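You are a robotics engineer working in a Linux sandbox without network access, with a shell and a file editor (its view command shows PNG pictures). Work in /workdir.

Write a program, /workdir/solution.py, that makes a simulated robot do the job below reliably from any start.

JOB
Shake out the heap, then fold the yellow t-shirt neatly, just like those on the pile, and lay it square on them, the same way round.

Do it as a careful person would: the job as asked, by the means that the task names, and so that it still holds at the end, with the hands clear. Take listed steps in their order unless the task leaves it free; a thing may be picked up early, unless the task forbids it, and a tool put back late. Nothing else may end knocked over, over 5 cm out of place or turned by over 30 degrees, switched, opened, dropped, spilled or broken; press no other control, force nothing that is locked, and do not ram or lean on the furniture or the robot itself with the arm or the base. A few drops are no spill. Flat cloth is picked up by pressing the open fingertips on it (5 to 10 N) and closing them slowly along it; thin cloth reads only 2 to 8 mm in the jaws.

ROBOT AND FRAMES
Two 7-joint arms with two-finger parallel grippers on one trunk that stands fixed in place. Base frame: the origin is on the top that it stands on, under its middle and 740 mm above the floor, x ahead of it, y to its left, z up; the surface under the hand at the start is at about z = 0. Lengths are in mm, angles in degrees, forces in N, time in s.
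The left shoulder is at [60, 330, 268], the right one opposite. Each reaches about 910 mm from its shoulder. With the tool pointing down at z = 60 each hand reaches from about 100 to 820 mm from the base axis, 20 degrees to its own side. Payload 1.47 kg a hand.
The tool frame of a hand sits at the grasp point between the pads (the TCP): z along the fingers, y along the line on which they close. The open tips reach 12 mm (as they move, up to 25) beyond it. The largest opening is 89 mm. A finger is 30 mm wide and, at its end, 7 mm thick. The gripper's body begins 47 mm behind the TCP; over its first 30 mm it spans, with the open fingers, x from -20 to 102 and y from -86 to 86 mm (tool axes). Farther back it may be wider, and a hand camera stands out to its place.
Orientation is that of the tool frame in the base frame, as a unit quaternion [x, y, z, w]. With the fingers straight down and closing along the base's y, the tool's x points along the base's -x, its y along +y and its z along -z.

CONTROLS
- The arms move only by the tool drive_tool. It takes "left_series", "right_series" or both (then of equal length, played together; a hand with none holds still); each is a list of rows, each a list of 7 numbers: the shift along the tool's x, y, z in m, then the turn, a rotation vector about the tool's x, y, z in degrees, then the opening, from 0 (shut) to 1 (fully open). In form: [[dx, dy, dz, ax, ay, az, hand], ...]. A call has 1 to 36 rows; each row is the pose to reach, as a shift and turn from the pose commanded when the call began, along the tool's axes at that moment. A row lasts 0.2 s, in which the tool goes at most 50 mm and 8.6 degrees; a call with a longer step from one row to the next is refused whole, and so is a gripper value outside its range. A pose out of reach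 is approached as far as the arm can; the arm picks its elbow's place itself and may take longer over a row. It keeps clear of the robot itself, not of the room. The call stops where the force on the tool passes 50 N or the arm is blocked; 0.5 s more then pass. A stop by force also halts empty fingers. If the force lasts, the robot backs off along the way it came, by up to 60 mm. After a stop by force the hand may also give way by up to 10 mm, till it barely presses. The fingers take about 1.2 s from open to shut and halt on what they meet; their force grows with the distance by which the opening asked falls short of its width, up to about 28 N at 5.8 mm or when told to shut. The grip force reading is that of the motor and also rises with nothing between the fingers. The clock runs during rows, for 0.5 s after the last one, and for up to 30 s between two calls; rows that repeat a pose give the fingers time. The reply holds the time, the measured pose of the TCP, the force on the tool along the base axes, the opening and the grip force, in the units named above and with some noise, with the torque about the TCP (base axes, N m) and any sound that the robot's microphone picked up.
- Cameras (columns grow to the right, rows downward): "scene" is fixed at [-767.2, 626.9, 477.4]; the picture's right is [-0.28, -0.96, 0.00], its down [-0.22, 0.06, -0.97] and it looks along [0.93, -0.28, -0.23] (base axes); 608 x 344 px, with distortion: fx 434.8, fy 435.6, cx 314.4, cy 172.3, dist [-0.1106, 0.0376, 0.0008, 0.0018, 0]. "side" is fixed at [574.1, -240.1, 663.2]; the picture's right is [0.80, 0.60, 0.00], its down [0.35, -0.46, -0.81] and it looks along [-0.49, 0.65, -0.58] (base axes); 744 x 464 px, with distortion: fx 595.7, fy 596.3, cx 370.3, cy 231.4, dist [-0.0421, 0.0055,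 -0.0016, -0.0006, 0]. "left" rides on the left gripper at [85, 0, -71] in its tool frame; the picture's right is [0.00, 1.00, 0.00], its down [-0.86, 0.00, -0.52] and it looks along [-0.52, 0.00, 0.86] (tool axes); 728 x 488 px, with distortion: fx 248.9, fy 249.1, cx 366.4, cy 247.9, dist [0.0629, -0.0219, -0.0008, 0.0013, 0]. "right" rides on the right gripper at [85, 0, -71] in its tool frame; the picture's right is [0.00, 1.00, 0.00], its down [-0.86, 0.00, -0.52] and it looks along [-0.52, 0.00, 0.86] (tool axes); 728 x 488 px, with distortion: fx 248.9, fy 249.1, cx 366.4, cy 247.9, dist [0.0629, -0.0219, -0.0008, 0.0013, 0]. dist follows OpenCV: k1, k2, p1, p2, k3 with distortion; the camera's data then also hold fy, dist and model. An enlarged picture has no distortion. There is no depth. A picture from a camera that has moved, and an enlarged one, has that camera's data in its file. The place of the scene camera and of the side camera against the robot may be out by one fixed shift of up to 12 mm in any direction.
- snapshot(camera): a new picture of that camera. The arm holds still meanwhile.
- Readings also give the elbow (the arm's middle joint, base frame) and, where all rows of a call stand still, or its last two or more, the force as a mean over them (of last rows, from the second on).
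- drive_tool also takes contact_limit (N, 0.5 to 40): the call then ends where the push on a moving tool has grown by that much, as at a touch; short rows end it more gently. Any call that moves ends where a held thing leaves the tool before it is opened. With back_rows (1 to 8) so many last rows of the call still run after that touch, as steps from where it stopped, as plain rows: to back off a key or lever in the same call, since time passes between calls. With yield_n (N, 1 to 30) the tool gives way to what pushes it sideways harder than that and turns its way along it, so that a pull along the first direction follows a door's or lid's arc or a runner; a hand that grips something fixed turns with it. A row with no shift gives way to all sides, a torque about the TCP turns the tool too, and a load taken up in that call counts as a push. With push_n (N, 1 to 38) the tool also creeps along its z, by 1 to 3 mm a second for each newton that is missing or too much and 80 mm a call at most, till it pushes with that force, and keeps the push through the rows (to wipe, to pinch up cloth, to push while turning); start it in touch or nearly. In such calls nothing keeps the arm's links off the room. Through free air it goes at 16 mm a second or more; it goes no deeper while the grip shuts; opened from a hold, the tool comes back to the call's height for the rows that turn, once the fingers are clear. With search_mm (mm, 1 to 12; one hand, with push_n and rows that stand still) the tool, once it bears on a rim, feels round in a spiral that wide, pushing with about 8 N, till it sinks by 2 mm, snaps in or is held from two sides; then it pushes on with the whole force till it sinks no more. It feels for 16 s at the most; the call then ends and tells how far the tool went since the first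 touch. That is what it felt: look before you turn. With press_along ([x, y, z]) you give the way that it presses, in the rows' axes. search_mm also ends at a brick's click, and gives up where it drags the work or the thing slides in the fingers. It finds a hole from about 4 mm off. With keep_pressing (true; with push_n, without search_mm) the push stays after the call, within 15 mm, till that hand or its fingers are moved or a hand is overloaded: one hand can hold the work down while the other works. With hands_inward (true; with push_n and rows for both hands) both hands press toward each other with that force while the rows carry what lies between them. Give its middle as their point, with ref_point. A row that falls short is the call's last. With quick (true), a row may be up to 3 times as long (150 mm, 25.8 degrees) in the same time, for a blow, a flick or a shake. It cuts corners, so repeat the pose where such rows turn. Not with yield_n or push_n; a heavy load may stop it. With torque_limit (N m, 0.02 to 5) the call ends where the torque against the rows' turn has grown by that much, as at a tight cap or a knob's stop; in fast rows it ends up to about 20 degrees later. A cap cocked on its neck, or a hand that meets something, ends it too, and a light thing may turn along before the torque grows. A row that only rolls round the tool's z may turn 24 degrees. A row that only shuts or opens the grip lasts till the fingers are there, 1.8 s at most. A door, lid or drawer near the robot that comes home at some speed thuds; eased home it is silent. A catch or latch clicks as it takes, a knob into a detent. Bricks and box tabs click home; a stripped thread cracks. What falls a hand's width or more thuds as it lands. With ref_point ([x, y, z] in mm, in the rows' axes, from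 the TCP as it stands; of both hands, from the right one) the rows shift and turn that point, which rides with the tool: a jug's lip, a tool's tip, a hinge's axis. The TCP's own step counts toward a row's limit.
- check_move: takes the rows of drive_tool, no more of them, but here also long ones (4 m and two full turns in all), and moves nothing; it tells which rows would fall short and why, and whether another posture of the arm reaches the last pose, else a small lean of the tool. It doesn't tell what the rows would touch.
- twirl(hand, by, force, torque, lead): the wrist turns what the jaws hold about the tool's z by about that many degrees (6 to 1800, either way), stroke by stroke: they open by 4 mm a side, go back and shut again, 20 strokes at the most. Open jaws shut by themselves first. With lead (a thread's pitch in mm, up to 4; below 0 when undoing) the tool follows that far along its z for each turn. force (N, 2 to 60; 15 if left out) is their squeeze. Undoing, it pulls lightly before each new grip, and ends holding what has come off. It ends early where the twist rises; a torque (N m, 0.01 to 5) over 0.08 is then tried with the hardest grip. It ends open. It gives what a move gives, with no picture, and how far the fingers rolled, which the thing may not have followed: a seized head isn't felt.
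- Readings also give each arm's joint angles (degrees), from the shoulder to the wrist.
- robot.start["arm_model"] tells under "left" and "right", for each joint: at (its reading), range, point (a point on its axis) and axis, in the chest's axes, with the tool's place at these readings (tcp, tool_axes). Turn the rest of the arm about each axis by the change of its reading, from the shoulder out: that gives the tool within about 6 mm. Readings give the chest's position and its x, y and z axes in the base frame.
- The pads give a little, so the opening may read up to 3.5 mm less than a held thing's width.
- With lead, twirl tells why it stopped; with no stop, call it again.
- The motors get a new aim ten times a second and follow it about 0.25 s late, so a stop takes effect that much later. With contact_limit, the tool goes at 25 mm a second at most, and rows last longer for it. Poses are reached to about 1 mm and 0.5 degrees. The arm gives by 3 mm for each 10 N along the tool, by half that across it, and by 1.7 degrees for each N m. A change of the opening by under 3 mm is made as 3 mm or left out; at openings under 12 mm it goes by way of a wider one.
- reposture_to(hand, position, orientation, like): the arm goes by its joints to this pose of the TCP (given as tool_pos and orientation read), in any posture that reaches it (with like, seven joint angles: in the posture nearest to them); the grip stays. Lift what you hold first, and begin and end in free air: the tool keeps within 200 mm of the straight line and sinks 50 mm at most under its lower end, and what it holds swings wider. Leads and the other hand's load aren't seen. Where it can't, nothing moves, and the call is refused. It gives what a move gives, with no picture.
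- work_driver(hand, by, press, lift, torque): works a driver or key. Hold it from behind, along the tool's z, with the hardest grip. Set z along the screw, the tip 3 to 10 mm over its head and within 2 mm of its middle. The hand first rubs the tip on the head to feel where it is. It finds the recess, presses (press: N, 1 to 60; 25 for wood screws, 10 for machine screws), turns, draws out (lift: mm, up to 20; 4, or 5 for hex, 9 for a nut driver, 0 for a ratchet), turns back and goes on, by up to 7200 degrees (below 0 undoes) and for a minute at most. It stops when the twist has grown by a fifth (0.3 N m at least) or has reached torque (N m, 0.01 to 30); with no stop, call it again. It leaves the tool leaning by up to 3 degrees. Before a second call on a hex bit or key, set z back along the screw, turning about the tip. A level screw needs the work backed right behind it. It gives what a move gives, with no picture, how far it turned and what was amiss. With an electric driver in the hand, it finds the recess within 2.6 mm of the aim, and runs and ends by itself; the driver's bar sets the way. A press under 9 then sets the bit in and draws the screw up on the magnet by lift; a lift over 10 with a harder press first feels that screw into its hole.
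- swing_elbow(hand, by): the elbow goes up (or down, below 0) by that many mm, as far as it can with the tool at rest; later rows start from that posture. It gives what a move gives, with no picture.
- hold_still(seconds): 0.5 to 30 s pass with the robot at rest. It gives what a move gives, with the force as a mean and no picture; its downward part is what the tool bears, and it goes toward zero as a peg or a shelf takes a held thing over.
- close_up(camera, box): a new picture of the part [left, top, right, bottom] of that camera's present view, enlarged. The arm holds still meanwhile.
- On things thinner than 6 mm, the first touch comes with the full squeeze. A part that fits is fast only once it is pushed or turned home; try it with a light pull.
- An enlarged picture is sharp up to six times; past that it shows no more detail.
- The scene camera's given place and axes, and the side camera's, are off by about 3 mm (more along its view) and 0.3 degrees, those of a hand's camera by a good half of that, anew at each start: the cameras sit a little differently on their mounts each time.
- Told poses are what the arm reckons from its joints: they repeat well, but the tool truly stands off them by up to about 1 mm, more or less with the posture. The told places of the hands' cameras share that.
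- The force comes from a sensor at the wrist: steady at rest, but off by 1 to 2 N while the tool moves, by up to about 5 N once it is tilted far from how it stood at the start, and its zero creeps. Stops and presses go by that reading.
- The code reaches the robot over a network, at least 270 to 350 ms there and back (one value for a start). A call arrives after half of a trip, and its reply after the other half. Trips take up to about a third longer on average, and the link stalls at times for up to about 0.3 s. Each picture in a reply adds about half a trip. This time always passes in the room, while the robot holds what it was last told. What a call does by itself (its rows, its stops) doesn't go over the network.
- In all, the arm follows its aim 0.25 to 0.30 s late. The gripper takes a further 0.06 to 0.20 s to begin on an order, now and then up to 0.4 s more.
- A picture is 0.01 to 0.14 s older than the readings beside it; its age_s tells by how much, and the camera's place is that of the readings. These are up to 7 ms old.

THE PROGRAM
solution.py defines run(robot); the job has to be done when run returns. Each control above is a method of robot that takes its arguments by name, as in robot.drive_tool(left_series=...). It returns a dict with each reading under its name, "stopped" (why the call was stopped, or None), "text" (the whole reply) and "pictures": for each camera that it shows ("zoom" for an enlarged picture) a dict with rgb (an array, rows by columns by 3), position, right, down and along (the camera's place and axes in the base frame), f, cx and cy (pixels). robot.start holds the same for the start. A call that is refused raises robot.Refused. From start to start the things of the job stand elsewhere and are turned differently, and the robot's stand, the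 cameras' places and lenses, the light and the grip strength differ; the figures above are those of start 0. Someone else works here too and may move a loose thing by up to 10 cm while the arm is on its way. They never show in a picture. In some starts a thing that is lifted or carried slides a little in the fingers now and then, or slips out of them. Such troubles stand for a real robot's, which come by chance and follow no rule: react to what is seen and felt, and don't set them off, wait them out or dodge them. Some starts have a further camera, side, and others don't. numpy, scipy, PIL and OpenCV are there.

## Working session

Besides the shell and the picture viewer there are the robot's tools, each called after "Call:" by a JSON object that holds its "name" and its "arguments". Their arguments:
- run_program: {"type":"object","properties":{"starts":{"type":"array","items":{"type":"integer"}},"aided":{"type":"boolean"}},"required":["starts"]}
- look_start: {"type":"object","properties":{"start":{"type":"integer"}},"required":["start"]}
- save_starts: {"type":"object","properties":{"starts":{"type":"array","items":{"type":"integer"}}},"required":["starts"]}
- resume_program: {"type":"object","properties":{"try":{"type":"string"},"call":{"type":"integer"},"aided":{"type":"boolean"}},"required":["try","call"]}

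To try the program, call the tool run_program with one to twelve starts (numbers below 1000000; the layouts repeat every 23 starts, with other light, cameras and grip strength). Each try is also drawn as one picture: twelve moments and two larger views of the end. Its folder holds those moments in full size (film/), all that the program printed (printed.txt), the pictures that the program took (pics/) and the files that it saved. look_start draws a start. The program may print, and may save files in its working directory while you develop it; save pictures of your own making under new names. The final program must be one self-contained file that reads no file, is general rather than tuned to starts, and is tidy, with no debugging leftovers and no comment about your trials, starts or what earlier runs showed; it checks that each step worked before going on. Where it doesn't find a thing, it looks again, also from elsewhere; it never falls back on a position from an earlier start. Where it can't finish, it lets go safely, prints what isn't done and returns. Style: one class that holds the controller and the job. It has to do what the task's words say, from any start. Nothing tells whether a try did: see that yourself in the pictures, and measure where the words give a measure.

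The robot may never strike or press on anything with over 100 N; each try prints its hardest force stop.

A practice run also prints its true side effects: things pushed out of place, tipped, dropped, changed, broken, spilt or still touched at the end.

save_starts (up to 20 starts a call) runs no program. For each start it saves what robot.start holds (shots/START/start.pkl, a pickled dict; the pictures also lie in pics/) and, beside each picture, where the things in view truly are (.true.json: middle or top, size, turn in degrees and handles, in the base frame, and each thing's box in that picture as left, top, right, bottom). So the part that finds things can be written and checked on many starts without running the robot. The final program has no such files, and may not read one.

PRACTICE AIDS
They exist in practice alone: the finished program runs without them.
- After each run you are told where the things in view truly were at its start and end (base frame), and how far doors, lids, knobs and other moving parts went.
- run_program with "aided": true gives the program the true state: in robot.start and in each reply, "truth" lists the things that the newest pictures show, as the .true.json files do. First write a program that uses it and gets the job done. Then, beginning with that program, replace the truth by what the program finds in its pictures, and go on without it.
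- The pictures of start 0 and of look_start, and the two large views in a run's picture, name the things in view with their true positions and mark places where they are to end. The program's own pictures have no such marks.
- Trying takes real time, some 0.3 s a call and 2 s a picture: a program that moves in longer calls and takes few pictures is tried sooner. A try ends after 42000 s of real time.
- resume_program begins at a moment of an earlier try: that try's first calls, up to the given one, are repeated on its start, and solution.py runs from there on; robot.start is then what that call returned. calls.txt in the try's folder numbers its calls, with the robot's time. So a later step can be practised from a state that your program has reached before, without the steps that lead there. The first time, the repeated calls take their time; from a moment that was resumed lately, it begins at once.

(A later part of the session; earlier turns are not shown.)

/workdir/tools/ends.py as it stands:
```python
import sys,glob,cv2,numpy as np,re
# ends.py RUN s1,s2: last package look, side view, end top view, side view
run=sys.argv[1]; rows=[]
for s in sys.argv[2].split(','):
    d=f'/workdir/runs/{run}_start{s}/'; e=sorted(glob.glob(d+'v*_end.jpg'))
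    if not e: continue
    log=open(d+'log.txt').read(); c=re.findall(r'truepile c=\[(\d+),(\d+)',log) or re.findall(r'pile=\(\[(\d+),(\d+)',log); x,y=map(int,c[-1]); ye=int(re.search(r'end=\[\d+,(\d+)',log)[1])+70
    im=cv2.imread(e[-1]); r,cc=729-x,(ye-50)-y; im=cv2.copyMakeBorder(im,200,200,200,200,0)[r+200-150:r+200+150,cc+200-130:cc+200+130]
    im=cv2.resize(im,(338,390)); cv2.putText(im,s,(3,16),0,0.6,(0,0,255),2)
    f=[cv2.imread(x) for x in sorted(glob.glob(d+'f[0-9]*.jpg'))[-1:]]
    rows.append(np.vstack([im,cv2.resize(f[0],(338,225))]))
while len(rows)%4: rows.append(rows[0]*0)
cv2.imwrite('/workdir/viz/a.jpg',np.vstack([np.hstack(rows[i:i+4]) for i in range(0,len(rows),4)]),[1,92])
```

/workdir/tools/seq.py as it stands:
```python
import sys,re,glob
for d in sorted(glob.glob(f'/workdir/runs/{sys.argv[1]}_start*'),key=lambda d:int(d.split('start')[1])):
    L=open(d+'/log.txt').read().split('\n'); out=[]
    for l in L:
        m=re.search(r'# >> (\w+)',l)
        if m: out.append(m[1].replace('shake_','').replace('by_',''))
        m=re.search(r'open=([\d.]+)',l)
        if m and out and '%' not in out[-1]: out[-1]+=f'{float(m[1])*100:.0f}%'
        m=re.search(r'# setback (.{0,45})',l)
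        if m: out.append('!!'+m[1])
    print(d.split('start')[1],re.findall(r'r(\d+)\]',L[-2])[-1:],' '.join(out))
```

Call:
{"name": "run_program", "arguments": {"starts": [116,121,123,126,128,130,131,132,133,135,136,137], "aided": true}}

```text
start 116: the program ran to its end; ended at 471 s after 187 calls; force stops 0; side effects: none; picture: runs/048_start116/film.png
truly, at the start (base frame, mm): yellow t-shirt middle [294.0, 294.0, 28.0], its own corners (two of the hem, then the upper outer ends) [[228.0, 300.0, 2.0], [273.0, 219.0, 2.0], [308.0, 199.0, 1.0], [235.0, 367.0, 1.0]], the middle of its top edge [396.0, 293.0, 2.0], 20% lying open; address label middle [495.0, 90.0, 75.0], turned -90.0 degrees; folded yellow t-shirt middle [232.0, 580.0, 31.0], turned -90.0 degrees; folded yellow t-shirt middle [237.0, 579.0, 10.0], turned -90.0 degrees; label feeder middle [521.0, 90.0, 38.0], turned -90.0 degrees; brown carton left top flap middle [382.0, -75.0, 8.0], turned to 0.0 degrees (shut 90.0, open 0.0); brown carton left wall middle [295.0, -75.0, 8.0], turned to 2.0 degrees (shut 90.0, open 0.0); brown carton front top flap middle [386.0, -105.0, 2.0], turned to 0.0 degrees (shut 90.0, open 0.0); brown carton middle [295.0, -105.0, 2.0], turned -90.0 degrees; brown carton left bottom flap middle [208.0, -75.0, 8.0], turned to 0.0 degrees (shut 90.0, open 0.0); brown carton front bottom flap middle [204.0, -105.0, 2.0], turned to 0.0 degrees (shut 90.0, open 0.0)
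truly, at the end (base frame, mm): yellow t-shirt middle [220.0, 575.0, 53.0], its own corners (two of the hem, then the upper outer ends) [[309.0, 536.0, 47.0], [273.0, 511.0, 58.0], [236.0, 567.0, 52.0], [289.0, 630.0, 53.0]], the middle of its top edge [323.0, 577.0, 55.0], 29% lying open; brown carton back top flap middle [386.0, -265.0, 11.0], turned to 0.0 degrees (shut 90.0, open 0.0); brown carton back wall middle [295.0, -265.0, 11.0], turned to 178.0 degrees (shut 90.0, open 0.0); brown carton back bottom flap middle [204.0, -265.0, 11.0], turned to 0.0 degrees (shut 90.0, open 0.0); folded yellow t-shirt middle [232.0, 580.0, 31.0], turned -90.0 degrees; brown carton front top flap middle [386.0, -105.0, 2.0], turned to 0.0 degrees (shut 90.0, open 0.0); brown carton middle [295.0, -105.0, 2.0], turned -90.0 degrees; brown carton left top flap middle [382.0, -75.0, 8.0], turned to 0.0 degrees (shut 90.0, open 0.0); brown carton left wall middle [295.0, -75.0, 8.0], turned to 2.0 degrees (shut 90.0, open 0.0); folded yellow t-shirt middle [237.0, 579.0, 10.0], turned -90.0 degrees; brown carton front bottom flap middle [204.0, -105.0, 2.0], turned to 0.0 degrees (shut 90.0, open 0.0); brown carton left bottom flap middle [208.0, -75.0, 8.0], turned to 0.0 degrees (shut 90.0, open 0.0)
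truly, parts that move: brown carton left top flap turns from 90 (shut) to 0 (open) degrees: 0 at the start, 0 to 0 on the way, 0 at the end; brown carton left wall turns from 90 (shut) to 0 (open) degrees: 2 at the start, 2 to 2 on the way, 2 at the end; brown carton front top flap turns from 90 (shut) to 0 (open) degrees: 0 at the start, 0 to 0 on the way, 0 at the end; brown carton left bottom flap turns from 90 (shut) to 0 (open) degrees: 0 at the start, 0 to 0 on the way, 0 at the end; brown carton front bottom flap turns from 90 (shut) to 0 (open) degrees: 0 at the start, 0 to 0 on the way, 0 at the end; brown carton back top flap turns from 90 (shut) to 0 (open) degrees: 0 at the start, 0 to 0 on the way, 0 at the end; brown carton back wall turns from 90 (shut) to 0 (open) degrees: 178 at the start, 178 to 178 on the way, 178 at the end; brown carton back bottom flap turns from 90 (shut) to 0 (open) degrees: 0 at the start, 0 to 0 on the way, 0 at the end
The shirt lies folded on the pile.

start 121: the program ran to its end; ended at 584 s after 229 calls; force stops 0; side effects: none; picture: runs/048_start121/film.png
truly, at the start (base frame, mm): yellow t-shirt middle [263.0, 307.0, 28.0], its own corners (two of the hem, then the upper outer ends) [[198.0, 317.0, 2.0], [237.0, 234.0, 2.0], [271.0, 211.0, 1.0], [209.0, 383.0, 1.0]], the middle of its top edge [364.0, 299.0, 2.0], 20% lying open; folded yellow t-shirt middle [338.0, 601.0, 31.0], turned -90.0 degrees; folded yellow t-shirt middle [343.0, 600.0, 10.0], turned -90.0 degrees; address label middle [495.0, 90.0, 75.0], turned -90.0 degrees; label feeder middle [521.0, 90.0, 38.0], turned -90.0 degrees; brown carton left top flap middle [382.0, -75.0, 8.0], turned to 0.0 degrees (shut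 90.0, open 0.0); brown carton left wall middle [295.0, -75.0, 8.0], turned to 2.0 degrees (shut 90.0, open 0.0); brown carton front top flap middle [386.0, -105.0, 2.0], turned to 0.0 degrees (shut 90.0, open 0.0); brown carton middle [295.0, -105.0, 2.0], turned -90.0 degrees; brown carton left bottom flap middle [208.0, -75.0, 8.0], turned to 0.0 degrees (shut 90.0, open 0.0); brown carton front bottom flap middle [204.0, -105.0, 2.0], turned to 0.0 degrees (shut 90.0, open 0.0)
truly, at the end (base frame, mm): yellow t-shirt middle [330.0, 598.0, 53.0], its own corners (two of the hem, then the upper outer ends) [[396.0, 639.0, 51.0], [401.0, 562.0, 51.0], [360.0, 555.0, 51.0], [371.0, 606.0, 47.0]], the middle of its top edge [443.0, 596.0, 43.0], 28% lying open; brown carton back top flap middle [386.0, -265.0, 11.0], turned to 0.0 degrees (shut 90.0, open 0.0); brown carton back wall middle [295.0, -265.0, 11.0], turned to 178.0 degrees (shut 90.0, open 0.0); brown carton back bottom flap middle [204.0, -265.0, 11.0], turned to 0.0 degrees (shut 90.0, open 0.0); folded yellow t-shirt middle [341.0, 595.0, 31.0], turned -89.0 degrees; brown carton front top flap middle [386.0, -105.0, 2.0], turned to 0.0 degrees (shut 90.0, open 0.0); brown carton middle [295.0, -105.0, 2.0], turned -90.0 degrees; brown carton left top flap middle [382.0, -75.0, 8.0], turned to 0.0 degrees (shut 90.0, open 0.0); brown carton left wall middle [295.0, -75.0, 8.0], turned to 2.0 degrees (shut 90.0, open 0.0); folded yellow t-shirt middle [348.0, 595.0, 10.0], turned -89.0 degrees; brown carton front bottom flap middle [204.0, -105.0, 2.0], turned to 0.0 degrees (shut 90.0, open 0.0); brown carton left bottom flap middle [208.0, -75.0, 8.0], turned to 0.0 degrees (shut 90.0, open 0.0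)
truly, parts that move: brown carton left top flap turns from 90 (shut) to 0 (open) degrees: 0 at the start, 0 to 0 on the way, 0 at the end; brown carton left wall turns from 90 (shut) to 0 (open) degrees: 2 at the start, 2 to 2 on the way, 2 at the end; brown carton front top flap turns from 90 (shut) to 0 (open) degrees: 0 at the start, 0 to 0 on the way, 0 at the end; brown carton left bottom flap turns from 90 (shut) to 0 (open) degrees: 0 at the start, 0 to 0 on the way, 0 at the end; brown carton front bottom flap turns from 90 (shut) to 0 (open) degrees: 0 at the start, 0 to 0 on the way, 0 at the end; brown carton back top flap turns from 90 (shut) to 0 (open) degrees: 0 at the start, 0 to 0 on the way, 0 at the end; brown carton back wall turns from 90 (shut) to 0 (open) degrees: 178 at the start, 178 to 178 on the way, 178 at the end; brown carton back bottom flap turns from 90 (shut) to 0 (open) degrees: 0 at the start, 0 to 0 on the way, 0 at the end
Setback: reposture_to was refused: it found no way there; nothing moved.
The shirt lies folded on the pile.

start 123: the program ran to its end; ended at 900 s after 331 calls; force stops 0; side effects: none; picture: runs/048_start123/film.png
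truly, at the start (base frame, mm): yellow t-shirt middle [315.0, 195.0, 28.0], its own corners (two of the hem, then the upper outer ends) [[254.0, 219.0, 2.0], [273.0, 129.0, 2.0], [301.0, 99.0, 1.0], [279.0, 281.0, 1.0]], the middle of its top edge [412.0, 164.0, 2.0], 20% lying open; address label middle [495.0, -10.0, 75.0], turned -90.0 degrees; label feeder middle [521.0, -10.0, 38.0], turned -90.0 degrees; folded yellow t-shirt middle [246.0, 481.0, 31.0], turned -94.0 degrees; folded yellow t-shirt middle [251.0, 477.0, 10.0], turned -94.0 degrees; brown carton left top flap middle [382.0, -175.0, 8.0], turned to 0.0 degrees (shut 90.0, open 0.0); brown carton left wall middle [295.0, -175.0, 8.0], turned to 2.0 degrees (shut 90.0, open 0.0); brown carton front top flap middle [386.0, -205.0, 2.0], turned to 0.0 degrees (shut 90.0, open 0.0); brown carton middle [295.0, -205.0, 2.0], turned -90.0 degrees; brown carton left bottom flap middle [207.0, -175.0, 8.0], turned to 0.0 degrees (shut 90.0, open 0.0)
truly, at the end (base frame, mm): yellow t-shirt middle [397.0, 167.0, 9.0], its own corners (two of the hem, then the upper outer ends) [[190.0, 306.0, 16.0], [455.0, 401.0, 2.0], [638.0, 189.0, 3.0], [293.0, -5.0, 11.0]], the middle of its top edge [448.0, 60.0, 3.0], 77% lying open; brown carton back top flap middle [386.0, -365.0, 11.0], turned to 0.0 degrees (shut 90.0, open 0.0); brown carton back wall middle [295.0, -365.0, 11.0], turned to 178.0 degrees (shut 90.0, open 0.0); brown carton front top flap middle [386.0, -205.0, 2.0], turned to 0.0 degrees (shut 90.0, open 0.0); brown carton middle [295.0, -205.0, 2.0], turned -90.0 degrees; brown carton left top flap middle [382.0, -175.0, 8.0], turned to 0.0 degrees (shut 90.0, open 0.0); brown carton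 left wall middle [295.0, -175.0, 8.0], turned to 2.0 degrees (shut 90.0, open 0.0); brown carton back bottom flap middle [204.0, -365.0, 11.0], turned to 0.0 degrees (shut 90.0, open 0.0); brown carton front bottom flap middle [204.0, -205.0, 2.0], turned to 0.0 degrees (shut 90.0, open 0.0); brown carton left bottom flap middle [207.0, -175.0, 8.0], turned to 0.0 degrees (shut 90.0, open 0.0); address label middle [495.0, -10.0, 75.0], turned -90.0 degrees; label feeder middle [521.0, -10.0, 38.0], turned -90.0 degrees
truly, parts that move: brown carton left top flap turns from 90 (shut) to 0 (open) degrees: 0 at the start, 0 to 0 on the way, 0 at the end; brown carton left wall turns from 90 (shut) to 0 (open) degrees: 2 at the start, 2 to 2 on the way, 2 at the end; brown carton front top flap turns from 90 (shut) to 0 (open) degrees: 0 at the start, 0 to 0 on the way, 0 at the end; brown carton left bottom flap turns from 90 (shut) to 0 (open) degrees: 0 at the start, 0 to 0 on the way, 0 at the end; brown carton back top flap turns from 90 (shut) to 0 (open) degrees: 0 at the start, 0 to 0 on the way, 0 at the end; brown carton back wall turns from 90 (shut) to 0 (open) degrees: 178 at the start, 178 to 178 on the way, 178 at the end; brown carton back bottom flap turns from 90 (shut) to 0 (open) degrees: 0 at the start, 0 to 0 on the way, 0 at the end; brown carton front bottom flap turns from 90 (shut) to 0 (open) degrees: 0 at the start, 0 to 0 on the way, 0 at the end
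Setback: no room for the right arm.
KeyError: 'cap'

start 126: the program ran to its end; ended at 2798 s after 1748 calls; force stops 0; side effects: none; picture: runs/048_start126/film.png
truly, at the start (base frame, mm): yellow t-shirt middle [230.0, 109.0, 28.0], its own corners (two of the hem, then the upper outer ends) [[167.0, 128.0, 2.0], [195.0, 40.0, 2.0], [225.0, 13.0, 1.0], [187.0, 192.0, 1.0]], the middle of its top edge [330.0, 87.0, 2.0], 21% lying open; address label middle [495.0, -110.0, 75.0], turned -90.0 degrees; label feeder middle [521.0, -110.0, 38.0], turned -90.0 degrees; folded yellow t-shirt middle [282.0, 375.0, 31.0], turned -85.0 degrees; folded yellow t-shirt middle [289.0, 378.0, 10.0], turned -85.0 degrees; brown carton left top flap middle [382.0, -275.0, 8.0], turned to 0.0 degrees (shut 90.0, open 0.0)
truly, at the end (base frame, mm): yellow t-shirt middle [313.0, 72.0, 8.0], its own corners (two of the hem, then the upper outer ends) [[142.0, 229.0, 26.0], [381.0, 264.0, 22.0], [526.0, 27.0, 2.0], [309.0, -46.0, 1.0]], the middle of its top edge [335.0, -122.0, 8.0], 64% lying open; brown carton left top flap middle [382.0, -275.0, 8.0], turned to 0.0 degrees (shut 90.0, open 0.0); brown carton left wall middle [295.0, -275.0, 8.0], turned to 2.0 degrees (shut 90.0, open 0.0); brown carton front top flap middle [386.0, -305.0, 2.0], turned to 0.0 degrees (shut 90.0, open 0.0); brown carton middle [295.0, -305.0, 2.0], turned -90.0 degrees; address label middle [495.0, -110.0, 75.0], turned -90.0 degrees; brown carton left bottom flap middle [207.0, -275.0, 8.0], turned to 0.0 degrees (shut 90.0, open 0.0); brown carton front bottom flap middle [204.0, -305.0, 2.0], turned to 0.0 degrees (shut 90.0, open 0.0); brown carton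 back top flap middle [386.0, -465.0, 11.0], turned to 0.0 degrees (shut 90.0, open 0.0); brown carton back wall middle [295.0, -465.0, 11.0], turned to 178.0 degrees (shut 90.0, open 0.0); brown carton back bottom flap middle [203.0, -465.0, 11.0], turned to 0.0 degrees (shut 90.0, open 0.0); label feeder middle [521.0, -110.0, 38.0], turned -90.0 degrees
truly, parts that move: brown carton left top flap turns from 90 (shut) to 0 (open) degrees: 0 at the start, 0 to 0 on the way, 0 at the end; brown carton left wall turns from 90 (shut) to 0 (open) degrees: 2 at the start, 2 to 2 on the way, 2 at the end; brown carton front top flap turns from 90 (shut) to 0 (open) degrees: 0 at the start, 0 to 0 on the way, 0 at the end; brown carton left bottom flap turns from 90 (shut) to 0 (open) degrees: 0 at the start, 0 to 0 on the way, 0 at the end; brown carton front bottom flap turns from 90 (shut) to 0 (open) degrees: 0 at the start, 0 to 0 on the way, 0 at the end; brown carton back top flap turns from 90 (shut) to 0 (open) degrees: 0 at the start, 0 to 0 on the way, 0 at the end; brown carton back wall turns from 90 (shut) to 0 (open) degrees: 178 at the start, 178 to 178 on the way, 178 at the end; brown carton back bottom flap turns from 90 (shut) to 0 (open) degrees: 0 at the start, 0 to 0 on the way, 0 at the end
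 turn that far.
Setback: the right hand cannot turn that far.
Setback: the right hand cannot turn that far.
Setback: the right hand cannot turn that far.
Setback: the right hand cannot turn that far.
Setback: the right hand cannot turn that far.
Setback: the right hand cannot turn that far.
Setback: the right hand cannot turn that far.
Setback: the right hand cannot turn that far.
Setback: the right hand cannot turn that far.
Setback: the right hand cannot turn that far.
Setback: the right hand cannot turn that far.
Setback: the shirt would not lie flat.
Setback: the right hand cannot turn that far.
Setback: the right hand cannot turn that far.
Setback: the right hand cannot turn that far.
Setback: the right hand cannot turn that far.
Setback: the right hand cannot turn that far.
Setback: the right hand cannot turn that far.
Setback: the right hand cannot turn that far.
Setback: the right hand cannot turn that far.
Setback: the right hand cannot turn that far.
Setback: the right hand cannot turn that far.
Setback: the right hand cannot turn that far.
Setback: the right hand cannot turn that far.
Setback: the right hand cannot turn that far.
Setback: the right hand cannot turn that far.
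Setback: the right hand cannot turn that far.
Setback: the right hand cannot turn that far.
Setback: the right hand cannot turn that far.
Setback: the right hand cannot turn that far.
Setback: the right hand cannot turn that far.
Setback: the right hand cannot turn that far.
Setback: the right hand cannot turn that far.
Setback: the right hand cannot turn that far.
Setback: the right hand cannot turn that far.
Setback: the right hand cannot turn that far.
Setback: the right hand cannot turn that far.
Setback: the right hand cannot turn that far.
Setback: the right hand cannot turn that far.
Setback: the right hand cannot turn that far.
Setback: the right hand cannot turn that far.
Setback: the right hand cannot turn that far.
Setback: the right hand cannot turn that far.
Setback: the right hand cannot turn that far.
Setback: the right hand cannot turn that far.
Setback: the right hand cannot turn that far.
Setback: the right hand cannot turn that far.
Setback: the right hand cannot turn that far.
Setback: the right hand cannot turn that far.
Setback: the right hand cannot turn that far.
Setback: the right hand cannot turn that far.
Setback: the right hand cannot turn that far.
Setback: the shirt would not lie flat.
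Not done: the shirt does not lie neatly folded on the pile.

start 128: the program ran to its end; ended at 848 s after 305 calls; force stops 0; side effects: none; picture: runs/048_start128/film.png
truly, at the start (base frame, mm): yellow t-shirt middle [323.0, 189.0, 28.0], its own corners (two of the hem, then the upper outer ends) [[258.0, 198.0, 2.0], [298.0, 115.0, 2.0], [331.0, 92.0, 1.0], [268.0, 265.0, 1.0]], the middle of its top edge [425.0, 181.0, 2.0], 20% lying open; address label middle [495.0, -10.0, 75.0], turned -90.0 degrees; label feeder middle [521.0, -10.0, 38.0], turned -90.0 degrees; folded yellow t-shirt middle [251.0, 484.0, 31.0], turned -95.0 degrees; folded yellow t-shirt middle [255.0, 479.0, 10.0], turned -95.0 degrees; brown carton left top flap middle [382.0, -175.0, 8.0], turned to 0.0 degrees (shut 90.0, open 0.0); brown carton front top flap middle [386.0, -205.0, 2.0], turned to 0.0 degrees (shut 90.0, open 0.0); brown carton left wall middle [295.0, -175.0, 8.0], turned to 2.0 degrees (shut 90.0, open 0.0); brown carton middle [295.0, -205.0, 2.0], turned -90.0 degrees; brown carton left bottom flap middle [207.0, -175.0, 8.0], turned to 0.0 degrees (shut 90.0, open 0.0)
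truly, at the end (base frame, mm): yellow t-shirt middle [384.0, 194.0, 18.0], its own corners (two of the hem, then the upper outer ends) [[608.0, 273.0, 2.0], [427.0, 131.0, 4.0], [278.0, 22.0, 19.0], [316.0, 250.0, 1.0]], the middle of its top edge [330.0, 184.0, 1.0], 40% lying open; brown carton back top flap middle [386.0, -365.0, 11.0], turned to 0.0 degrees (shut 90.0, open 0.0); brown carton back wall middle [295.0, -365.0, 11.0], turned to 178.0 degrees (shut 90.0, open 0.0); brown carton front top flap middle [386.0, -205.0, 2.0], turned to 0.0 degrees (shut 90.0, open 0.0); brown carton middle [295.0, -205.0, 2.0], turned -90.0 degrees; brown carton left top flap middle [382.0, -175.0, 8.0], turned to 0.0 degrees (shut 90.0, open 0.0); brown carton left wall middle [295.0, -175.0, 8.0], turned to 2.0 degrees (shut 90.0, open 0.0); brown carton back bottom flap middle [204.0, -365.0, 11.0], turned to 0.0 degrees (shut 90.0, open 0.0); brown carton front bottom flap middle [204.0, -205.0, 2.0], turned to 0.0 degrees (shut 90.0, open 0.0); brown carton left bottom flap middle [207.0, -175.0, 8.0], turned to 0.0 degrees (shut 90.0, open 0.0); address label middle [495.0, -10.0, 75.0], turned -90.0 degrees; label feeder middle [521.0, -10.0, 38.0], turned -90.0 degrees
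truly, parts that move: brown carton left top flap turns from 90 (shut) to 0 (open) degrees: 0 at the start, 0 to 0 on the way, 0 at the end; brown carton front top flap turns from 90 (shut) to 0 (open) degrees: 0 at the start, 0 to 0 on the way, 0 at the end; brown carton left wall turns from 90 (shut) to 0 (open) degrees: 2 at the start, 2 to 2 on the way, 2 at the end; brown carton left bottom flap turns from 90 (shut) to 0 (open) degrees: 0 at the start, 0 to 0 on the way, 0 at the end; brown carton back top flap turns from 90 (shut) to 0 (open) degrees: 0 at the start, 0 to 0 on the way, 0 at the end; brown carton back wall turns from 90 (shut) to 0 (open) degrees: 178 at the start, 178 to 178 on the way, 178 at the end; brown carton back bottom flap turns from 90 (shut) to 0 (open) degrees: 0 at the start, 0 to 0 on the way, 0 at the end; brown carton front bottom flap turns from 90 (shut) to 0 (open) degrees: 0 at the start, 0 to 0 on the way, 0 at the end
KeyError: 'cap'

start 130: the program ran to its end; ended at 978 s after 387 calls; force stops 0; side effects: none; picture: runs/048_start130/film.png
truly, at the start (base frame, mm): yellow t-shirt middle [226.0, 111.0, 28.0], its own corners (two of the hem, then the upper outer ends) [[163.0, 128.0, 2.0], [193.0, 41.0, 2.0], [224.0, 14.0, 1.0], [181.0, 193.0, 1.0]], the middle of its top edge [326.0, 92.0, 2.0], 20% lying open; address label middle [495.0, -110.0, 75.0], turned -90.0 degrees; label feeder middle [521.0, -110.0, 38.0], turned -90.0 degrees; folded yellow t-shirt middle [325.0, 370.0, 31.0], turned -87.0 degrees; folded yellow t-shirt middle [332.0, 372.0, 10.0], turned -87.0 degrees; brown carton left top flap middle [382.0, -275.0, 8.0], turned to 0.0 degrees (shut 90.0, open 0.0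); brown carton front top flap middle [386.0, -305.0, 2.0], turned to 0.0 degrees (shut 90.0, open 0.0)
truly, at the end (base frame, mm): yellow t-shirt middle [522.0, 95.0, 20.0], its own corners (two of the hem, then the upper outer ends) [[581.0, 134.0, 6.0], [491.0, 74.0, 1.0], [430.0, 21.0, 5.0], [544.0, 75.0, 26.0]], the middle of its top edge [607.0, 124.0, 2.0], 22% lying open; brown carton left top flap middle [382.0, -275.0, 8.0], turned to 0.0 degrees (shut 90.0, open 0.0); brown carton left wall middle [295.0, -275.0, 8.0], turned to 2.0 degrees (shut 90.0, open 0.0); brown carton front top flap middle [386.0, -305.0, 2.0], turned to 0.0 degrees (shut 90.0, open 0.0); brown carton middle [295.0, -305.0, 2.0], turned -90.0 degrees; address label middle [495.0, -110.0, 75.0], turned -90.0 degrees; brown carton left bottom flap middle [207.0, -275.0, 8.0], turned to 0.0 degrees (shut 90.0, open 0.0); brown carton front bottom flap middle [204.0, -305.0, 2.0], turned to 0.0 degrees (shut 90.0, open 0.0); brown carton back top flap middle [386.0, -465.0, 11.0], turned to 0.0 degrees (shut 90.0, open 0.0); brown carton back wall middle [295.0, -465.0, 11.0], turned to 178.0 degrees (shut 90.0, open 0.0); brown carton back bottom flap middle [203.0, -465.0, 11.0], turned to 0.0 degrees (shut 90.0, open 0.0); label feeder middle [521.0, -110.0, 38.0], turned -90.0 degrees
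truly, parts that move: brown carton left top flap turns from 90 (shut) to 0 (open) degrees: 0 at the start, 0 to 0 on the way, 0 at the end; brown carton front top flap turns from 90 (shut) to 0 (open) degrees: 0 at the start, 0 to 0 on the way, 0 at the end; brown carton left wall turns from 90 (shut) to 0 (open) degrees: 2 at the start, 2 to 2 on the way, 2 at the end; brown carton left bottom flap turns from 90 (shut) to 0 (open) degrees: 0 at the start, 0 to 0 on the way, 0 at the end; brown carton front bottom flap turns from 90 (shut) to 0 (open) degrees: 0 at the start, 0 to 0 on the way, 0 at the end; brown carton back top flap turns from 90 (shut) to 0 (open) degrees: 0 at the start, 0 to 0 on the way, 0 at the end; brown carton back wall turns from 90 (shut) to 0 (open) degrees: 178 at the start, 178 to 178 on the way, 178 at the end; brown carton back bottom flap turns from 90 (shut) to 0 (open) degrees: 0 at the start, 0 to 0 on the way, 0 at the end
Setback: a side did not fold in straight.
Setback: stopped in row 5 (left hand): the arm was blocked; the commanded pose is now the measured one.
KeyError: 'cap'

start 131: the program ran to its end; ended at 581 s after 225 calls; force stops 0; side effects: none; picture: runs/048_start131/film.png
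truly, at the start (base frame, mm): yellow t-shirt middle [268.0, 178.0, 28.0], its own corners (two of the hem, then the upper outer ends) [[204.0, 193.0, 2.0], [236.0, 107.0, 2.0], [267.0, 81.0, 1.0], [221.0, 258.0, 1.0]], the middle of its top edge [369.0, 160.0, 2.0], 20% lying open; folded yellow t-shirt middle [297.0, 431.0, 31.0], turned -87.0 degrees; folded yellow t-shirt middle [304.0, 433.0, 10.0], turned -87.0 degrees; address label middle [495.0, -60.0, 75.0], turned -90.0 degrees; label feeder middle [521.0, -60.0, 38.0], turned -90.0 degrees
truly, at the end (base frame, mm): yellow t-shirt middle [291.0, 433.0, 53.0], its own corners (two of the hem, then the upper outer ends) [[357.0, 500.0, 58.0], [350.0, 364.0, 51.0], [319.0, 454.0, 46.0], [297.0, 506.0, 56.0]], the middle of its top edge [405.0, 435.0, 43.0], 27% lying open; brown carton left top flap middle [382.0, -225.0, 8.0], turned to 0.0 degrees (shut 90.0, open 0.0); brown carton front top flap middle [386.0, -255.0, 2.0], turned to 0.0 degrees (shut 90.0, open 0.0); brown carton left wall middle [295.0, -225.0, 8.0], turned to 2.0 degrees (shut 90.0, open 0.0); brown carton back top flap middle [386.0, -415.0, 11.0], turned to 0.0 degrees (shut 90.0, open 0.0); brown carton back wall middle [295.0, -415.0, 11.0], turned to 178.0 degrees (shut 90.0, open 0.0); brown carton left bottom flap middle [207.0, -225.0, 8.0], turned to 0.0 degrees (shut 90.0, open 0.0); brown carton front bottom flap middle [204.0, -255.0, 2.0], turned to 0.0 degrees (shut 90.0, open 0.0); brown carton back bottom flap middle [203.0, -415.0, 11.0], turned to 0.0 degrees (shut 90.0, open 0.0); folded yellow t-shirt middle [303.0, 430.0, 31.0], turned -88.0 degrees; address label middle [495.0, -60.0, 75.0], turned -90.0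 degrees; folded yellow t-shirt middle [310.0, 431.0, 10.0], turned -88.0 degrees; label feeder middle [521.0, -60.0, 38.0], turned -90.0 degrees
truly, parts that move: brown carton left top flap turns from 90 (shut) to 0 (open) degrees: 0 at the start, 0 to 0 on the way, 0 at the end; brown carton front top flap turns from 90 (shut) to 0 (open) degrees: 0 at the start, 0 to 0 on the way, 0 at the end; brown carton left wall turns from 90 (shut) to 0 (open) degrees: 2 at the start, 2 to 2 on the way, 2 at the end; brown carton back top flap turns from 90 (shut) to 0 (open) degrees: 0 at the start, 0 to 0 on the way, 0 at the end; brown carton back wall turns from 90 (shut) to 0 (open) degrees: 178 at the start, 178 to 178 on the way, 178 at the end; brown carton left bottom flap turns from 90 (shut) to 0 (open) degrees: 0 at the start, 0 to 0 on the way, 0 at the end; brown carton front bottom flap turns from 90 (shut) to 0 (open) degrees: 0 at the start, 0 to 0 on the way, 0 at the end; brown carton back bottom flap turns from 90 (shut) to 0 (open) degrees: 0 at the start, 0 to 0 on the way, 0 at the end
The shirt lies folded on the pile.

start 132: the program ran to its end; ended at 737 s after 269 calls; force stops 0; side effects: none; picture: runs/048_start132/film.png
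truly, at the start (base frame, mm): yellow t-shirt middle [261.0, 304.0, 28.0], its own corners (two of the hem, then the upper outer ends) [[196.0, 300.0, 2.0], [251.0, 227.0, 2.0], [289.0, 211.0, 1.0], [193.0, 367.0, 1.0]], the middle of its top edge [363.0, 316.0, 2.0], 20% lying open; folded yellow t-shirt middle [329.0, 574.0, 31.0], turned -80.0 degrees; address label middle [495.0, 90.0, 75.0], turned -90.0 degrees; folded yellow t-shirt middle [335.0, 579.0, 10.0], turned -80.0 degrees; label feeder middle [521.0, 90.0, 38.0], turned -90.0 degrees; brown carton left top flap middle [382.0, -75.0, 8.0], turned to 0.0 degrees (shut 90.0, open 0.0); brown carton left wall middle [295.0, -75.0, 8.0], turned to 2.0 degrees (shut 90.0, open 0.0); brown carton front top flap middle [386.0, -105.0, 2.0], turned to 0.0 degrees (shut 90.0, open 0.0); brown carton middle [295.0, -105.0, 2.0], turned -90.0 degrees; brown carton left bottom flap middle [208.0, -75.0, 8.0], turned to 0.0 degrees (shut 90.0, open 0.0); brown carton front bottom flap middle [204.0, -105.0, 2.0], turned to 0.0 degrees (shut 90.0, open 0.0)
truly, at the end (base frame, mm): yellow t-shirt middle [317.0, 574.0, 53.0], its own corners (two of the hem, then the upper outer ends) [[384.0, 613.0, 49.0], [381.0, 528.0, 53.0], [346.0, 519.0, 56.0], [354.0, 622.0, 51.0]], the middle of its top edge [428.0, 595.0, 43.0], 27% lying open; brown carton back top flap middle [386.0, -265.0, 11.0], turned to 0.0 degrees (shut 90.0, open 0.0); brown carton back wall middle [295.0, -265.0, 11.0], turned to 178.0 degrees (shut 90.0, open 0.0); brown carton back bottom flap middle [204.0, -265.0, 11.0], turned to 0.0 degrees (shut 90.0, open 0.0); folded yellow t-shirt middle [335.0, 576.0, 31.0], turned -80.0 degrees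; brown carton front top flap middle [386.0, -105.0, 2.0], turned to 0.0 degrees (shut 90.0, open 0.0); brown carton middle [295.0, -105.0, 2.0], turned -90.0 degrees; brown carton left top flap middle [382.0, -75.0, 8.0], turned to 0.0 degrees (shut 90.0, open 0.0); brown carton left wall middle [295.0, -75.0, 8.0], turned to 2.0 degrees (shut 90.0, open 0.0); folded yellow t-shirt middle [341.0, 581.0, 10.0], turned -80.0 degrees; brown carton front bottom flap middle [204.0, -105.0, 2.0], turned to 0.0 degrees (shut 90.0, open 0.0); brown carton left bottom flap middle [208.0, -75.0, 8.0], turned to 0.0 degrees (shut 90.0, open 0.0)
truly, parts that move: brown carton left top flap turns from 90 (shut) to 0 (open) degrees: 0 at the start, 0 to 0 on the way, 0 at the end; brown carton left wall turns from 90 (shut) to 0 (open) degrees: 2 at the start, 2 to 2 on the way, 2 at the end; brown carton front top flap turns from 90 (shut) to 0 (open) degrees: 0 at the start, 0 to 0 on the way, 0 at the end; brown carton left bottom flap turns from 90 (shut) to 0 (open) degrees: 0 at the start, 0 to 0 on the way, 0 at the end; brown carton front bottom flap turns from 90 (shut) to 0 (open) degrees: 0 at the start, 0 to 0 on the way, 0 at the end; brown carton back top flap turns from 90 (shut) to 0 (open) degrees: 0 at the start, 0 to 0 on the way, 0 at the end; brown carton back wall turns from 90 (shut) to 0 (open) degrees: 178 at the start, 178 to 178 on the way, 178 at the end; brown carton back bottom flap turns from 90 (shut) to 0 (open) degrees: 0 at the start, 0 to 0 on the way, 0 at the end
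The shirt lies folded on the pile.

start 133: the program ran to its end; ended at 498 s after 192 calls; force stops 0; side effects: none; picture: runs/048_start133/film.png
truly, at the start (base frame, mm): yellow t-shirt middle [328.0, 137.0, 28.0], its own corners (two of the hem, then the upper outer ends) [[268.0, 163.0, 2.0], [285.0, 73.0, 2.0], [311.0, 42.0, 1.0], [295.0, 225.0, 1.0]], the middle of its top edge [424.0, 104.0, 2.0], 21% lying open; folded yellow t-shirt middle [270.0, 380.0, 31.0], turned -90.0 degrees; address label middle [495.0, -110.0, 75.0], turned -90.0 degrees; folded yellow t-shirt middle [276.0, 379.0, 10.0], turned -90.0 degrees; label feeder middle [521.0, -110.0, 38.0], turned -90.0 degrees; brown carton left top flap middle [382.0, -275.0, 8.0], turned to 0.0 degrees (shut 90.0, open 0.0)
truly, at the end (base frame, mm): yellow t-shirt middle [258.0, 380.0, 53.0], its own corners (two of the hem, then the upper outer ends) [[308.0, 415.0, 45.0], [304.0, 344.0, 45.0], [290.0, 367.0, 54.0], [271.0, 431.0, 59.0]], the middle of its top edge [377.0, 381.0, 43.0], 27% lying open; brown carton left top flap middle [382.0, -275.0, 8.0], turned to 0.0 degrees (shut 90.0, open 0.0); brown carton left wall middle [295.0, -275.0, 8.0], turned to 2.0 degrees (shut 90.0, open 0.0); brown carton front top flap middle [386.0, -305.0, 2.0], turned to 0.0 degrees (shut 90.0, open 0.0); brown carton middle [295.0, -305.0, 2.0], turned -90.0 degrees; address label middle [495.0, -110.0, 75.0], turned -90.0 degrees; brown carton left bottom flap middle [207.0, -275.0, 8.0], turned to 0.0 degrees (shut 90.0, open 0.0); brown carton front bottom flap middle [204.0, -305.0, 2.0], turned to 0.0 degrees (shut 90.0, open 0.0); brown carton back top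 flap middle [386.0, -465.0, 11.0], turned to 0.0 degrees (shut 90.0, open 0.0); brown carton back wall middle [295.0, -465.0, 11.0], turned to 178.0 degrees (shut 90.0, open 0.0); folded yellow t-shirt middle [278.0, 380.0, 31.0], turned -90.0 degrees; brown carton back bottom flap middle [203.0, -465.0, 11.0], turned to 0.0 degrees (shut 90.0, open 0.0); label feeder middle [521.0, -110.0, 38.0], turned -90.0 degrees; folded yellow t-shirt middle [283.0, 379.0, 10.0], turned -90.0 degrees
truly, parts that move: brown carton left top flap turns from 90 (shut) to 0 (open) degrees: 0 at the start, 0 to 0 on the way, 0 at the end; brown carton left wall turns from 90 (shut) to 0 (open) degrees: 2 at the start, 2 to 2 on the way, 2 at the end; brown carton front top flap turns from 90 (shut) to 0 (open) degrees: 0 at the start, 0 to 0 on the way, 0 at the end; brown carton left bottom flap turns from 90 (shut) to 0 (open) degrees: 0 at the start, 0 to 0 on the way, 0 at the end; brown carton front bottom flap turns from 90 (shut) to 0 (open) degrees: 0 at the start, 0 to 0 on the way, 0 at the end; brown carton back top flap turns from 90 (shut) to 0 (open) degrees: 0 at the start, 0 to 0 on the way, 0 at the end; brown carton back wall turns from 90 (shut) to 0 (open) degrees: 178 at the start, 178 to 178 on the way, 178 at the end; brown carton back bottom flap turns from 90 (shut) to 0 (open) degrees: 0 at the start, 0 to 0 on the way, 0 at the end
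The shirt lies folded on the pile.

start 135: the program ran to its end; ended at 577 s after 225 calls; force stops 0; side effects: none; picture: runs/048_start135/film.png
truly, at the start (base frame, mm): yellow t-shirt middle [263.0, 87.0, 28.0], its own corners (two of the hem, then the upper outer ends) [[205.0, 117.0, 2.0], [216.0, 26.0, 2.0], [240.0, -7.0, 1.0], [236.0, 176.0, 1.0]], the middle of its top edge [357.0, 47.0, 2.0], 20% lying open; address label middle [495.0, -110.0, 75.0], turned -90.0 degrees; label feeder middle [521.0, -110.0, 38.0], turned -90.0 degrees; folded yellow t-shirt middle [320.0, 371.0, 31.0], turned -91.0 degrees; folded yellow t-shirt middle [324.0, 370.0, 10.0], turned -91.0 degrees
truly, at the end (base frame, mm): yellow t-shirt middle [309.0, 372.0, 53.0], its own corners (two of the hem, then the upper outer ends) [[400.0, 409.0, 46.0], [378.0, 330.0, 49.0], [357.0, 317.0, 62.0], [316.0, 407.0, 50.0]], the middle of its top edge [423.0, 385.0, 43.0], 28% lying open; brown carton left top flap middle [382.0, -275.0, 8.0], turned to 0.0 degrees (shut 90.0, open 0.0); brown carton left wall middle [295.0, -275.0, 8.0], turned to 2.0 degrees (shut 90.0, open 0.0); brown carton front top flap middle [386.0, -305.0, 2.0], turned to 0.0 degrees (shut 90.0, open 0.0); brown carton middle [295.0, -305.0, 2.0], turned -90.0 degrees; address label middle [495.0, -110.0, 75.0], turned -90.0 degrees; brown carton left bottom flap middle [207.0, -275.0, 8.0], turned to 0.0 degrees (shut 90.0, open 0.0); brown carton front bottom flap middle [204.0, -305.0, 2.0], turned to 0.0 degrees (shut 90.0, open 0.0); brown carton back top flap middle [386.0, -465.0, 11.0], turned to 0.0 degrees (shut 90.0, open 0.0); brown carton back wall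 middle [295.0, -465.0, 11.0], turned to 178.0 degrees (shut 90.0, open 0.0); folded yellow t-shirt middle [327.0, 371.0, 31.0], turned -91.0 degrees; brown carton back bottom flap middle [203.0, -465.0, 11.0], turned to 0.0 degrees (shut 90.0, open 0.0); label feeder middle [521.0, -110.0, 38.0], turned -90.0 degrees; folded yellow t-shirt middle [331.0, 368.0, 10.0], turned -91.0 degrees
truly, parts that move: brown carton left top flap turns from 90 (shut) to 0 (open) degrees: 0 at the start, 0 to 0 on the way, 0 at the end; brown carton left wall turns from 90 (shut) to 0 (open) degrees: 2 at the start, 2 to 2 on the way, 2 at the end; brown carton front top flap turns from 90 (shut) to 0 (open) degrees: 0 at the start, 0 to 0 on the way, 0 at the end; brown carton back top flap turns from 90 (shut) to 0 (open) degrees: 0 at the start, 0 to 0 on the way, 0 at the end; brown carton back wall turns from 90 (shut) to 0 (open) degrees: 178 at the start, 178 to 178 on the way, 178 at the end; brown carton left bottom flap turns from 90 (shut) to 0 (open) degrees: 0 at the start, 0 to 0 on the way, 0 at the end; brown carton front bottom flap turns from 90 (shut) to 0 (open) degrees: 0 at the start, 0 to 0 on the way, 0 at the end; brown carton back bottom flap turns from 90 (shut) to 0 (open) degrees: 0 at the start, 0 to 0 on the way, 0 at the end
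The shirt lies folded on the pile.

start 136: the program ran to its end; ended at 617 s after 240 calls; force stops 0; side effects: none; picture: runs/048_start136/film.png
truly, at the start (base frame, mm): yellow t-shirt middle [292.0, 126.0, 28.0], its own corners (two of the hem, then the upper outer ends) [[231.0, 149.0, 2.0], [252.0, 60.0, 2.0], [281.0, 30.0, 1.0], [255.0, 212.0, 1.0]], the middle of its top edge [390.0, 97.0, 2.0], 21% lying open; folded yellow t-shirt middle [349.0, 379.0, 31.0], turned -96.0 degrees; folded yellow t-shirt middle [353.0, 373.0, 10.0], turned -96.0 degrees; address label middle [495.0, -110.0, 75.0], turned -90.0 degrees; label feeder middle [521.0, -110.0, 38.0], turned -90.0 degrees; brown carton left top flap middle [382.0, -275.0, 8.0], turned to 0.0 degrees (shut 90.0, open 0.0); brown carton front top flap middle [386.0, -305.0, 2.0], turned to 0.0 degrees (shut 90.0, open 0.0); brown carton left wall middle [295.0, -275.0, 8.0], turned to 2.0 degrees (shut 90.0, open 0.0)
truly, at the end (base frame, mm): yellow t-shirt middle [336.0, 379.0, 53.0], its own corners (two of the hem, then the upper outer ends) [[426.0, 393.0, 50.0], [427.0, 335.0, 50.0], [307.0, 305.0, 52.0], [355.0, 396.0, 54.0]], the middle of its top edge [452.0, 364.0, 43.0], 26% lying open; brown carton left top flap middle [382.0, -275.0, 8.0], turned to 0.0 degrees (shut 90.0, open 0.0); brown carton left wall middle [295.0, -275.0, 8.0], turned to 2.0 degrees (shut 90.0, open 0.0); brown carton front top flap middle [386.0, -305.0, 2.0], turned to 0.0 degrees (shut 90.0, open 0.0); brown carton middle [295.0, -305.0, 2.0], turned -90.0 degrees; address label middle [495.0, -110.0, 75.0], turned -90.0 degrees; brown carton left bottom flap middle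 [208.0, -275.0, 8.0], turned to 0.0 degrees (shut 90.0, open 0.0); brown carton front bottom flap middle [204.0, -305.0, 2.0], turned to 0.0 degrees (shut 90.0, open 0.0); brown carton back top flap middle [386.0, -465.0, 11.0], turned to 0.0 degrees (shut 90.0, open 0.0); brown carton back wall middle [295.0, -465.0, 11.0], turned to 178.0 degrees (shut 90.0, open 0.0); folded yellow t-shirt middle [357.0, 379.0, 31.0], turned -95.0 degrees; brown carton back bottom flap middle [204.0, -465.0, 11.0], turned to 0.0 degrees (shut 90.0, open 0.0); label feeder middle [521.0, -110.0, 38.0], turned -90.0 degrees; folded yellow t-shirt middle [361.0, 373.0, 10.0], turned -95.0 degrees
truly, parts that move: brown carton left top flap turns from 90 (shut) to 0 (open) degrees: 0 at the start, 0 to 0 on the way, 0 at the end; brown carton front top flap turns from 90 (shut) to 0 (open) degrees: 0 at the start, 0 to 0 on the way, 0 at the end; brown carton left wall turns from 90 (shut) to 0 (open) degrees: 2 at the start, 2 to 2 on the way, 2 at the end; brown carton left bottom flap turns from 90 (shut) to 0 (open) degrees: 0 at the start, 0 to 0 on the way, 0 at the end; brown carton front bottom flap turns from 90 (shut) to 0 (open) degrees: 0 at the start, 0 to 0 on the way, 0 at the end; brown carton back top flap turns from 90 (shut) to 0 (open) degrees: 0 at the start, 0 to 0 on the way, 0 at the end; brown carton back wall turns from 90 (shut) to 0 (open) degrees: 178 at the start, 178 to 178 on the way, 178 at the end; brown carton back bottom flap turns from 90 (shut) to 0 (open) degrees: 0 at the start, 0 to 0 on the way, 0 at the end
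The shirt lies folded on the pile.

start 137: the program ran to its end; ended at 823 s after 302 calls; force stops 0; side effects: none; picture: runs/048_start137/film.png
truly, at the start (base frame, mm): yellow t-shirt middle [340.0, 346.0, 28.0], its own corners (two of the hem, then the upper outer ends) [[280.0, 373.0, 2.0], [296.0, 283.0, 2.0], [322.0, 252.0, 1.0], [309.0, 434.0, 1.0]], the middle of its top edge [436.0, 311.0, 2.0], 20% lying open; address label middle [495.0, 90.0, 75.0], turned -90.0 degrees; label feeder middle [521.0, 90.0, 38.0], turned -90.0 degrees; brown carton left top flap middle [382.0, -75.0, 8.0], turned to 0.0 degrees (shut 90.0, open 0.0); brown carton left wall middle [295.0, -75.0, 8.0], turned to 2.0 degrees (shut 90.0, open 0.0); brown carton front top flap middle [386.0, -105.0, 2.0], turned to 0.0 degrees (shut 90.0, open 0.0); brown carton middle [295.0, -105.0, 2.0], turned -90.0 degrees; folded yellow t-shirt middle [208.0, 573.0, 31.0], turned -83.0 degrees; brown carton left bottom flap middle [208.0, -75.0, 8.0], turned to 0.0 degrees (shut 90.0, open 0.0); folded yellow t-shirt middle [214.0, 577.0, 10.0], turned -83.0 degrees; brown carton front bottom flap middle [204.0, -105.0, 2.0], turned to 0.0 degrees (shut 90.0, open 0.0); brown carton back top flap middle [386.0, -265.0, 11.0], turned to 0.0 degrees (shut 90.0, open 0.0); brown carton back wall middle [295.0, -265.0, 11.0], turned to 178.0 degrees (shut 90.0, open 0.0)
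truly, at the end (base frame, mm): yellow t-shirt middle [361.0, 284.0, 14.0], its own corners (two of the hem, then the upper outer ends) [[495.0, 173.0, 5.0], [461.0, 447.0, 2.0], [298.0, 481.0, 26.0], [354.0, 149.0, 30.0]], the middle of its top edge [343.0, 291.0, 2.0], 48% lying open; brown carton back top flap middle [386.0, -265.0, 11.0], turned to 0.0 degrees (shut 90.0, open 0.0); brown carton back wall middle [295.0, -265.0, 11.0], turned to 178.0 degrees (shut 90.0, open 0.0); brown carton back bottom flap middle [204.0, -265.0, 11.0], turned to 0.0 degrees (shut 90.0, open 0.0); brown carton front top flap middle [386.0, -105.0, 2.0], turned to 0.0 degrees (shut 90.0, open 0.0); brown carton middle [295.0, -105.0, 2.0], turned -90.0 degrees; brown carton left top flap middle [382.0, -75.0, 8.0], turned to 0.0 degrees (shut 90.0, open 0.0); brown carton left wall middle [295.0, -75.0, 8.0], turned to 2.0 degrees (shut 90.0, open 0.0); brown carton front bottom flap middle [204.0, -105.0, 2.0], turned to 0.0 degrees (shut 90.0, open 0.0); address label middle [495.0, 90.0, 75.0], turned -90.0 degrees; brown carton left bottom flap middle [208.0, -75.0, 8.0], turned to 0.0 degrees (shut 90.0, open 0.0); label feeder middle [521.0, 90.0, 38.0], turned -90.0 degrees
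truly, parts that move: brown carton left top flap turns from 90 (shut) to 0 (open) degrees: 0 at the start, 0 to 0 on the way, 0 at the end; brown carton left wall turns from 90 (shut) to 0 (open) degrees: 2 at the start, 2 to 2 on the way, 2 at the end; brown carton front top flap turns from 90 (shut) to 0 (open) degrees: 0 at the start, 0 to 0 on the way, 0 at the end; brown carton left bottom flap turns from 90 (shut) to 0 (open) degrees: 0 at the start, 0 to 0 on the way, 0 at the end; brown carton front bottom flap turns from 90 (shut) to 0 (open) degrees: 0 at the start, 0 to 0 on the way, 0 at the end; brown carton back top flap turns from 90 (shut) to 0 (open) degrees: 0 at the start, 0 to 0 on the way, 0 at the end; brown carton back wall turns from 90 (shut) to 0 (open) degrees: 178 at the start, 178 to 178 on the way, 178 at the end; brown carton back bottom flap turns from 90 (shut) to 0 (open) degrees: 0 at the start, 0 to 0 on the way, 0 at the end
Setback: the cloth slipped from the right hand.
Setback: the cloth slipped from the right hand.
KeyError: 'cap'
```

```bash
cd /workdir; python tools/seq.py 048 | cut -c1-520; python tools/ends.py 048 116,121,131,132,133,135,136; grep -h -E '# (placed|package)' runs/048_start*/log.txt | sed 's/.*# //' | cut -c1-170
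```

```text
116 ['6408'] heap30% corner40% corner40% hem70% pair80% hem90% fold_side70% fold_side50% pat fold_in_half30% stack pat30%
121 ['7917'] heap30% corner30% pair !!reposture_to was refused: it found no way the set_down30% corner40% pair50% pair70% pair50% pair50% hem90% fold_side70% fold_side50% pat fold_in_half30% stack pat30%
123 ['12542'] heap30% corner40% pair50% pair70% pair60% swing_round50% hem80% pair80% hem90% fold_side70% fold_side50% pat fold_in_half30% stack !!no room for the right arm  set_down30% corner30% corner30% pair30% corner30% pair40% pair70% pair80%
126 ['4857'] heap30% corner30% corner30% pair60% swing_round !!the right hand cannot turn that far  set_down60% swing_round !!the right hand cannot turn that far  set_down60% swing_round !!the right hand cannot turn that far  set_down60% swing_round !!the right hand cannot turn that far  set_down60% swing_round !!the right hand cannot turn that far  set_down60% swing_round !!the right hand cannot turn that far  set_down60% swing_round !!the right hand cannot turn that far  set_down60% swing_round !!the right hand c
128 ['12638'] heap30% corner40% pair80% hem80% pair70% pair70% pair60% pair70% swing_round40% corner20% pair40% hem60% hem70% corner40% corner30% corner30% corner40% pair40% corner40%
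130 ['13211'] heap30% corner30% pair50% hem90% swing_round50% hem90% pair80% hem90% fold_side70% fold_side50% !!a side did not fold in straight  set_down50% corner40% pair40% pair70% pair60% pair80% hem80% pair80% hem90% fold_side70% fold_side50% pat fold_in_half30% stack !!stopped in row 5 (left hand): the arm was blo set_down take_back20%
131 ['7990'] heap30% corner30% pair50% hem80% swing_round40% hem80% pair80% hem80% fold_side60% fold_side50% pat fold_in_half20% stack pat30%
132 ['10700'] heap20% corner30% corner30% corner40% pair70% swing_round50% hem70% pair80% hem90% pair80% hem90% fold_side70% fold_side50% pat fold_in_half30% stack pat30%
133 ['6537'] heap30% corner30% pair80% hem80% pair80% hem90% fold_side70% fold_side50% pat fold_in_half30% stack pat30%
135 ['8146'] heap30% corner30% pair50% pair80% swing_round40% hem70% pair80% hem90% fold_side70% fold_side50% pat fold_in_half30% stack pat30%
136 ['8630'] heap30% corner40% pair50% pair70% pair60% swing_round40% hem80% pair90% hem90% fold_side70% fold_side50% pat fold_in_half30% stack pat30%
137 ['12726'] heap30% corner40% pair50% pair70% corner40% pair50% pair !!the cloth slipped from the right hand  set_down30% pair50% pair80% swing_round40% corner30% pair60% pair !!the cloth slipped from the right hand  set_down40% pair40% corner30% pair60% pair80% pair50%
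package frame=[443,296,10] size=[234,193] mark=[-11,-6,-3] length=0.6 width=0.6 jut=0.1 fill=0.5 middle=0.3 turn=0.2
placed jut=[-6,10,4,16] shift=[-5,7] turn=-0.5
package frame=[438,311,13] size=[225,179] mark=[-10,-4,0] length=0.2 width=0.0 jut=0.4 fill=0.4 middle=0.2 turn=0.0
placed jut=[9,-4,-2,3] shift=[4,-4] turn=0.8
package frame=[433,182,21] size=[230,185] mark=[-14,-11,0] length=0.4 width=0.2 jut=0.3 fill=0.6 middle=0.6 turn=0.0
package frame=[390,54,22] size=[224,181] mark=[-16,-1,-1] length=0.1 width=0.0 jut=0.4 fill=0.5 middle=0.1 turn=0.1
package frame=[417,171,17] size=[217,173] mark=[-19,-5,-6] length=0.3 width=0.4 jut=0.3 fill=0.4 middle=0.3 turn=0.6
placed jut=[8,0,-5,0] shift=[6,1] turn=4.7
package frame=[432,302,10] size=[237,169] mark=[-12,2,-2] length=0.7 width=0.6 jut=0.2 fill=0.5 middle=0.1 turn=0.2
placed jut=[3,3,1,-5] shift=[-1,0] turn=0.7
package frame=[444,105,12] size=[221,182] mark=[-14,-8,-4] length=0.1 width=0.1 jut=0.3 fill=0.5 middle=0.4 turn=0.4
placed jut=[4,-1,-1,2] shift=[2,3] turn=6.3
package frame=[411,89,16] size=[228,179] mark=[-20,1,1] length=0.3 width=0.1 jut=0.2 fill=0.5 middle=0.0 turn=0.1
placed jut=[6,4,1,1] shift=[2,1] turn=3.6
package frame=[411,106,8] size=[225,175] mark=[-20,-3,-3] length=0.1 width=0.3 jut=0.3 fill=0.4 middle=0.2 turn=0.3
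placed jut=[2,-3,0,-6] shift=[0,2] turn=2.9
```

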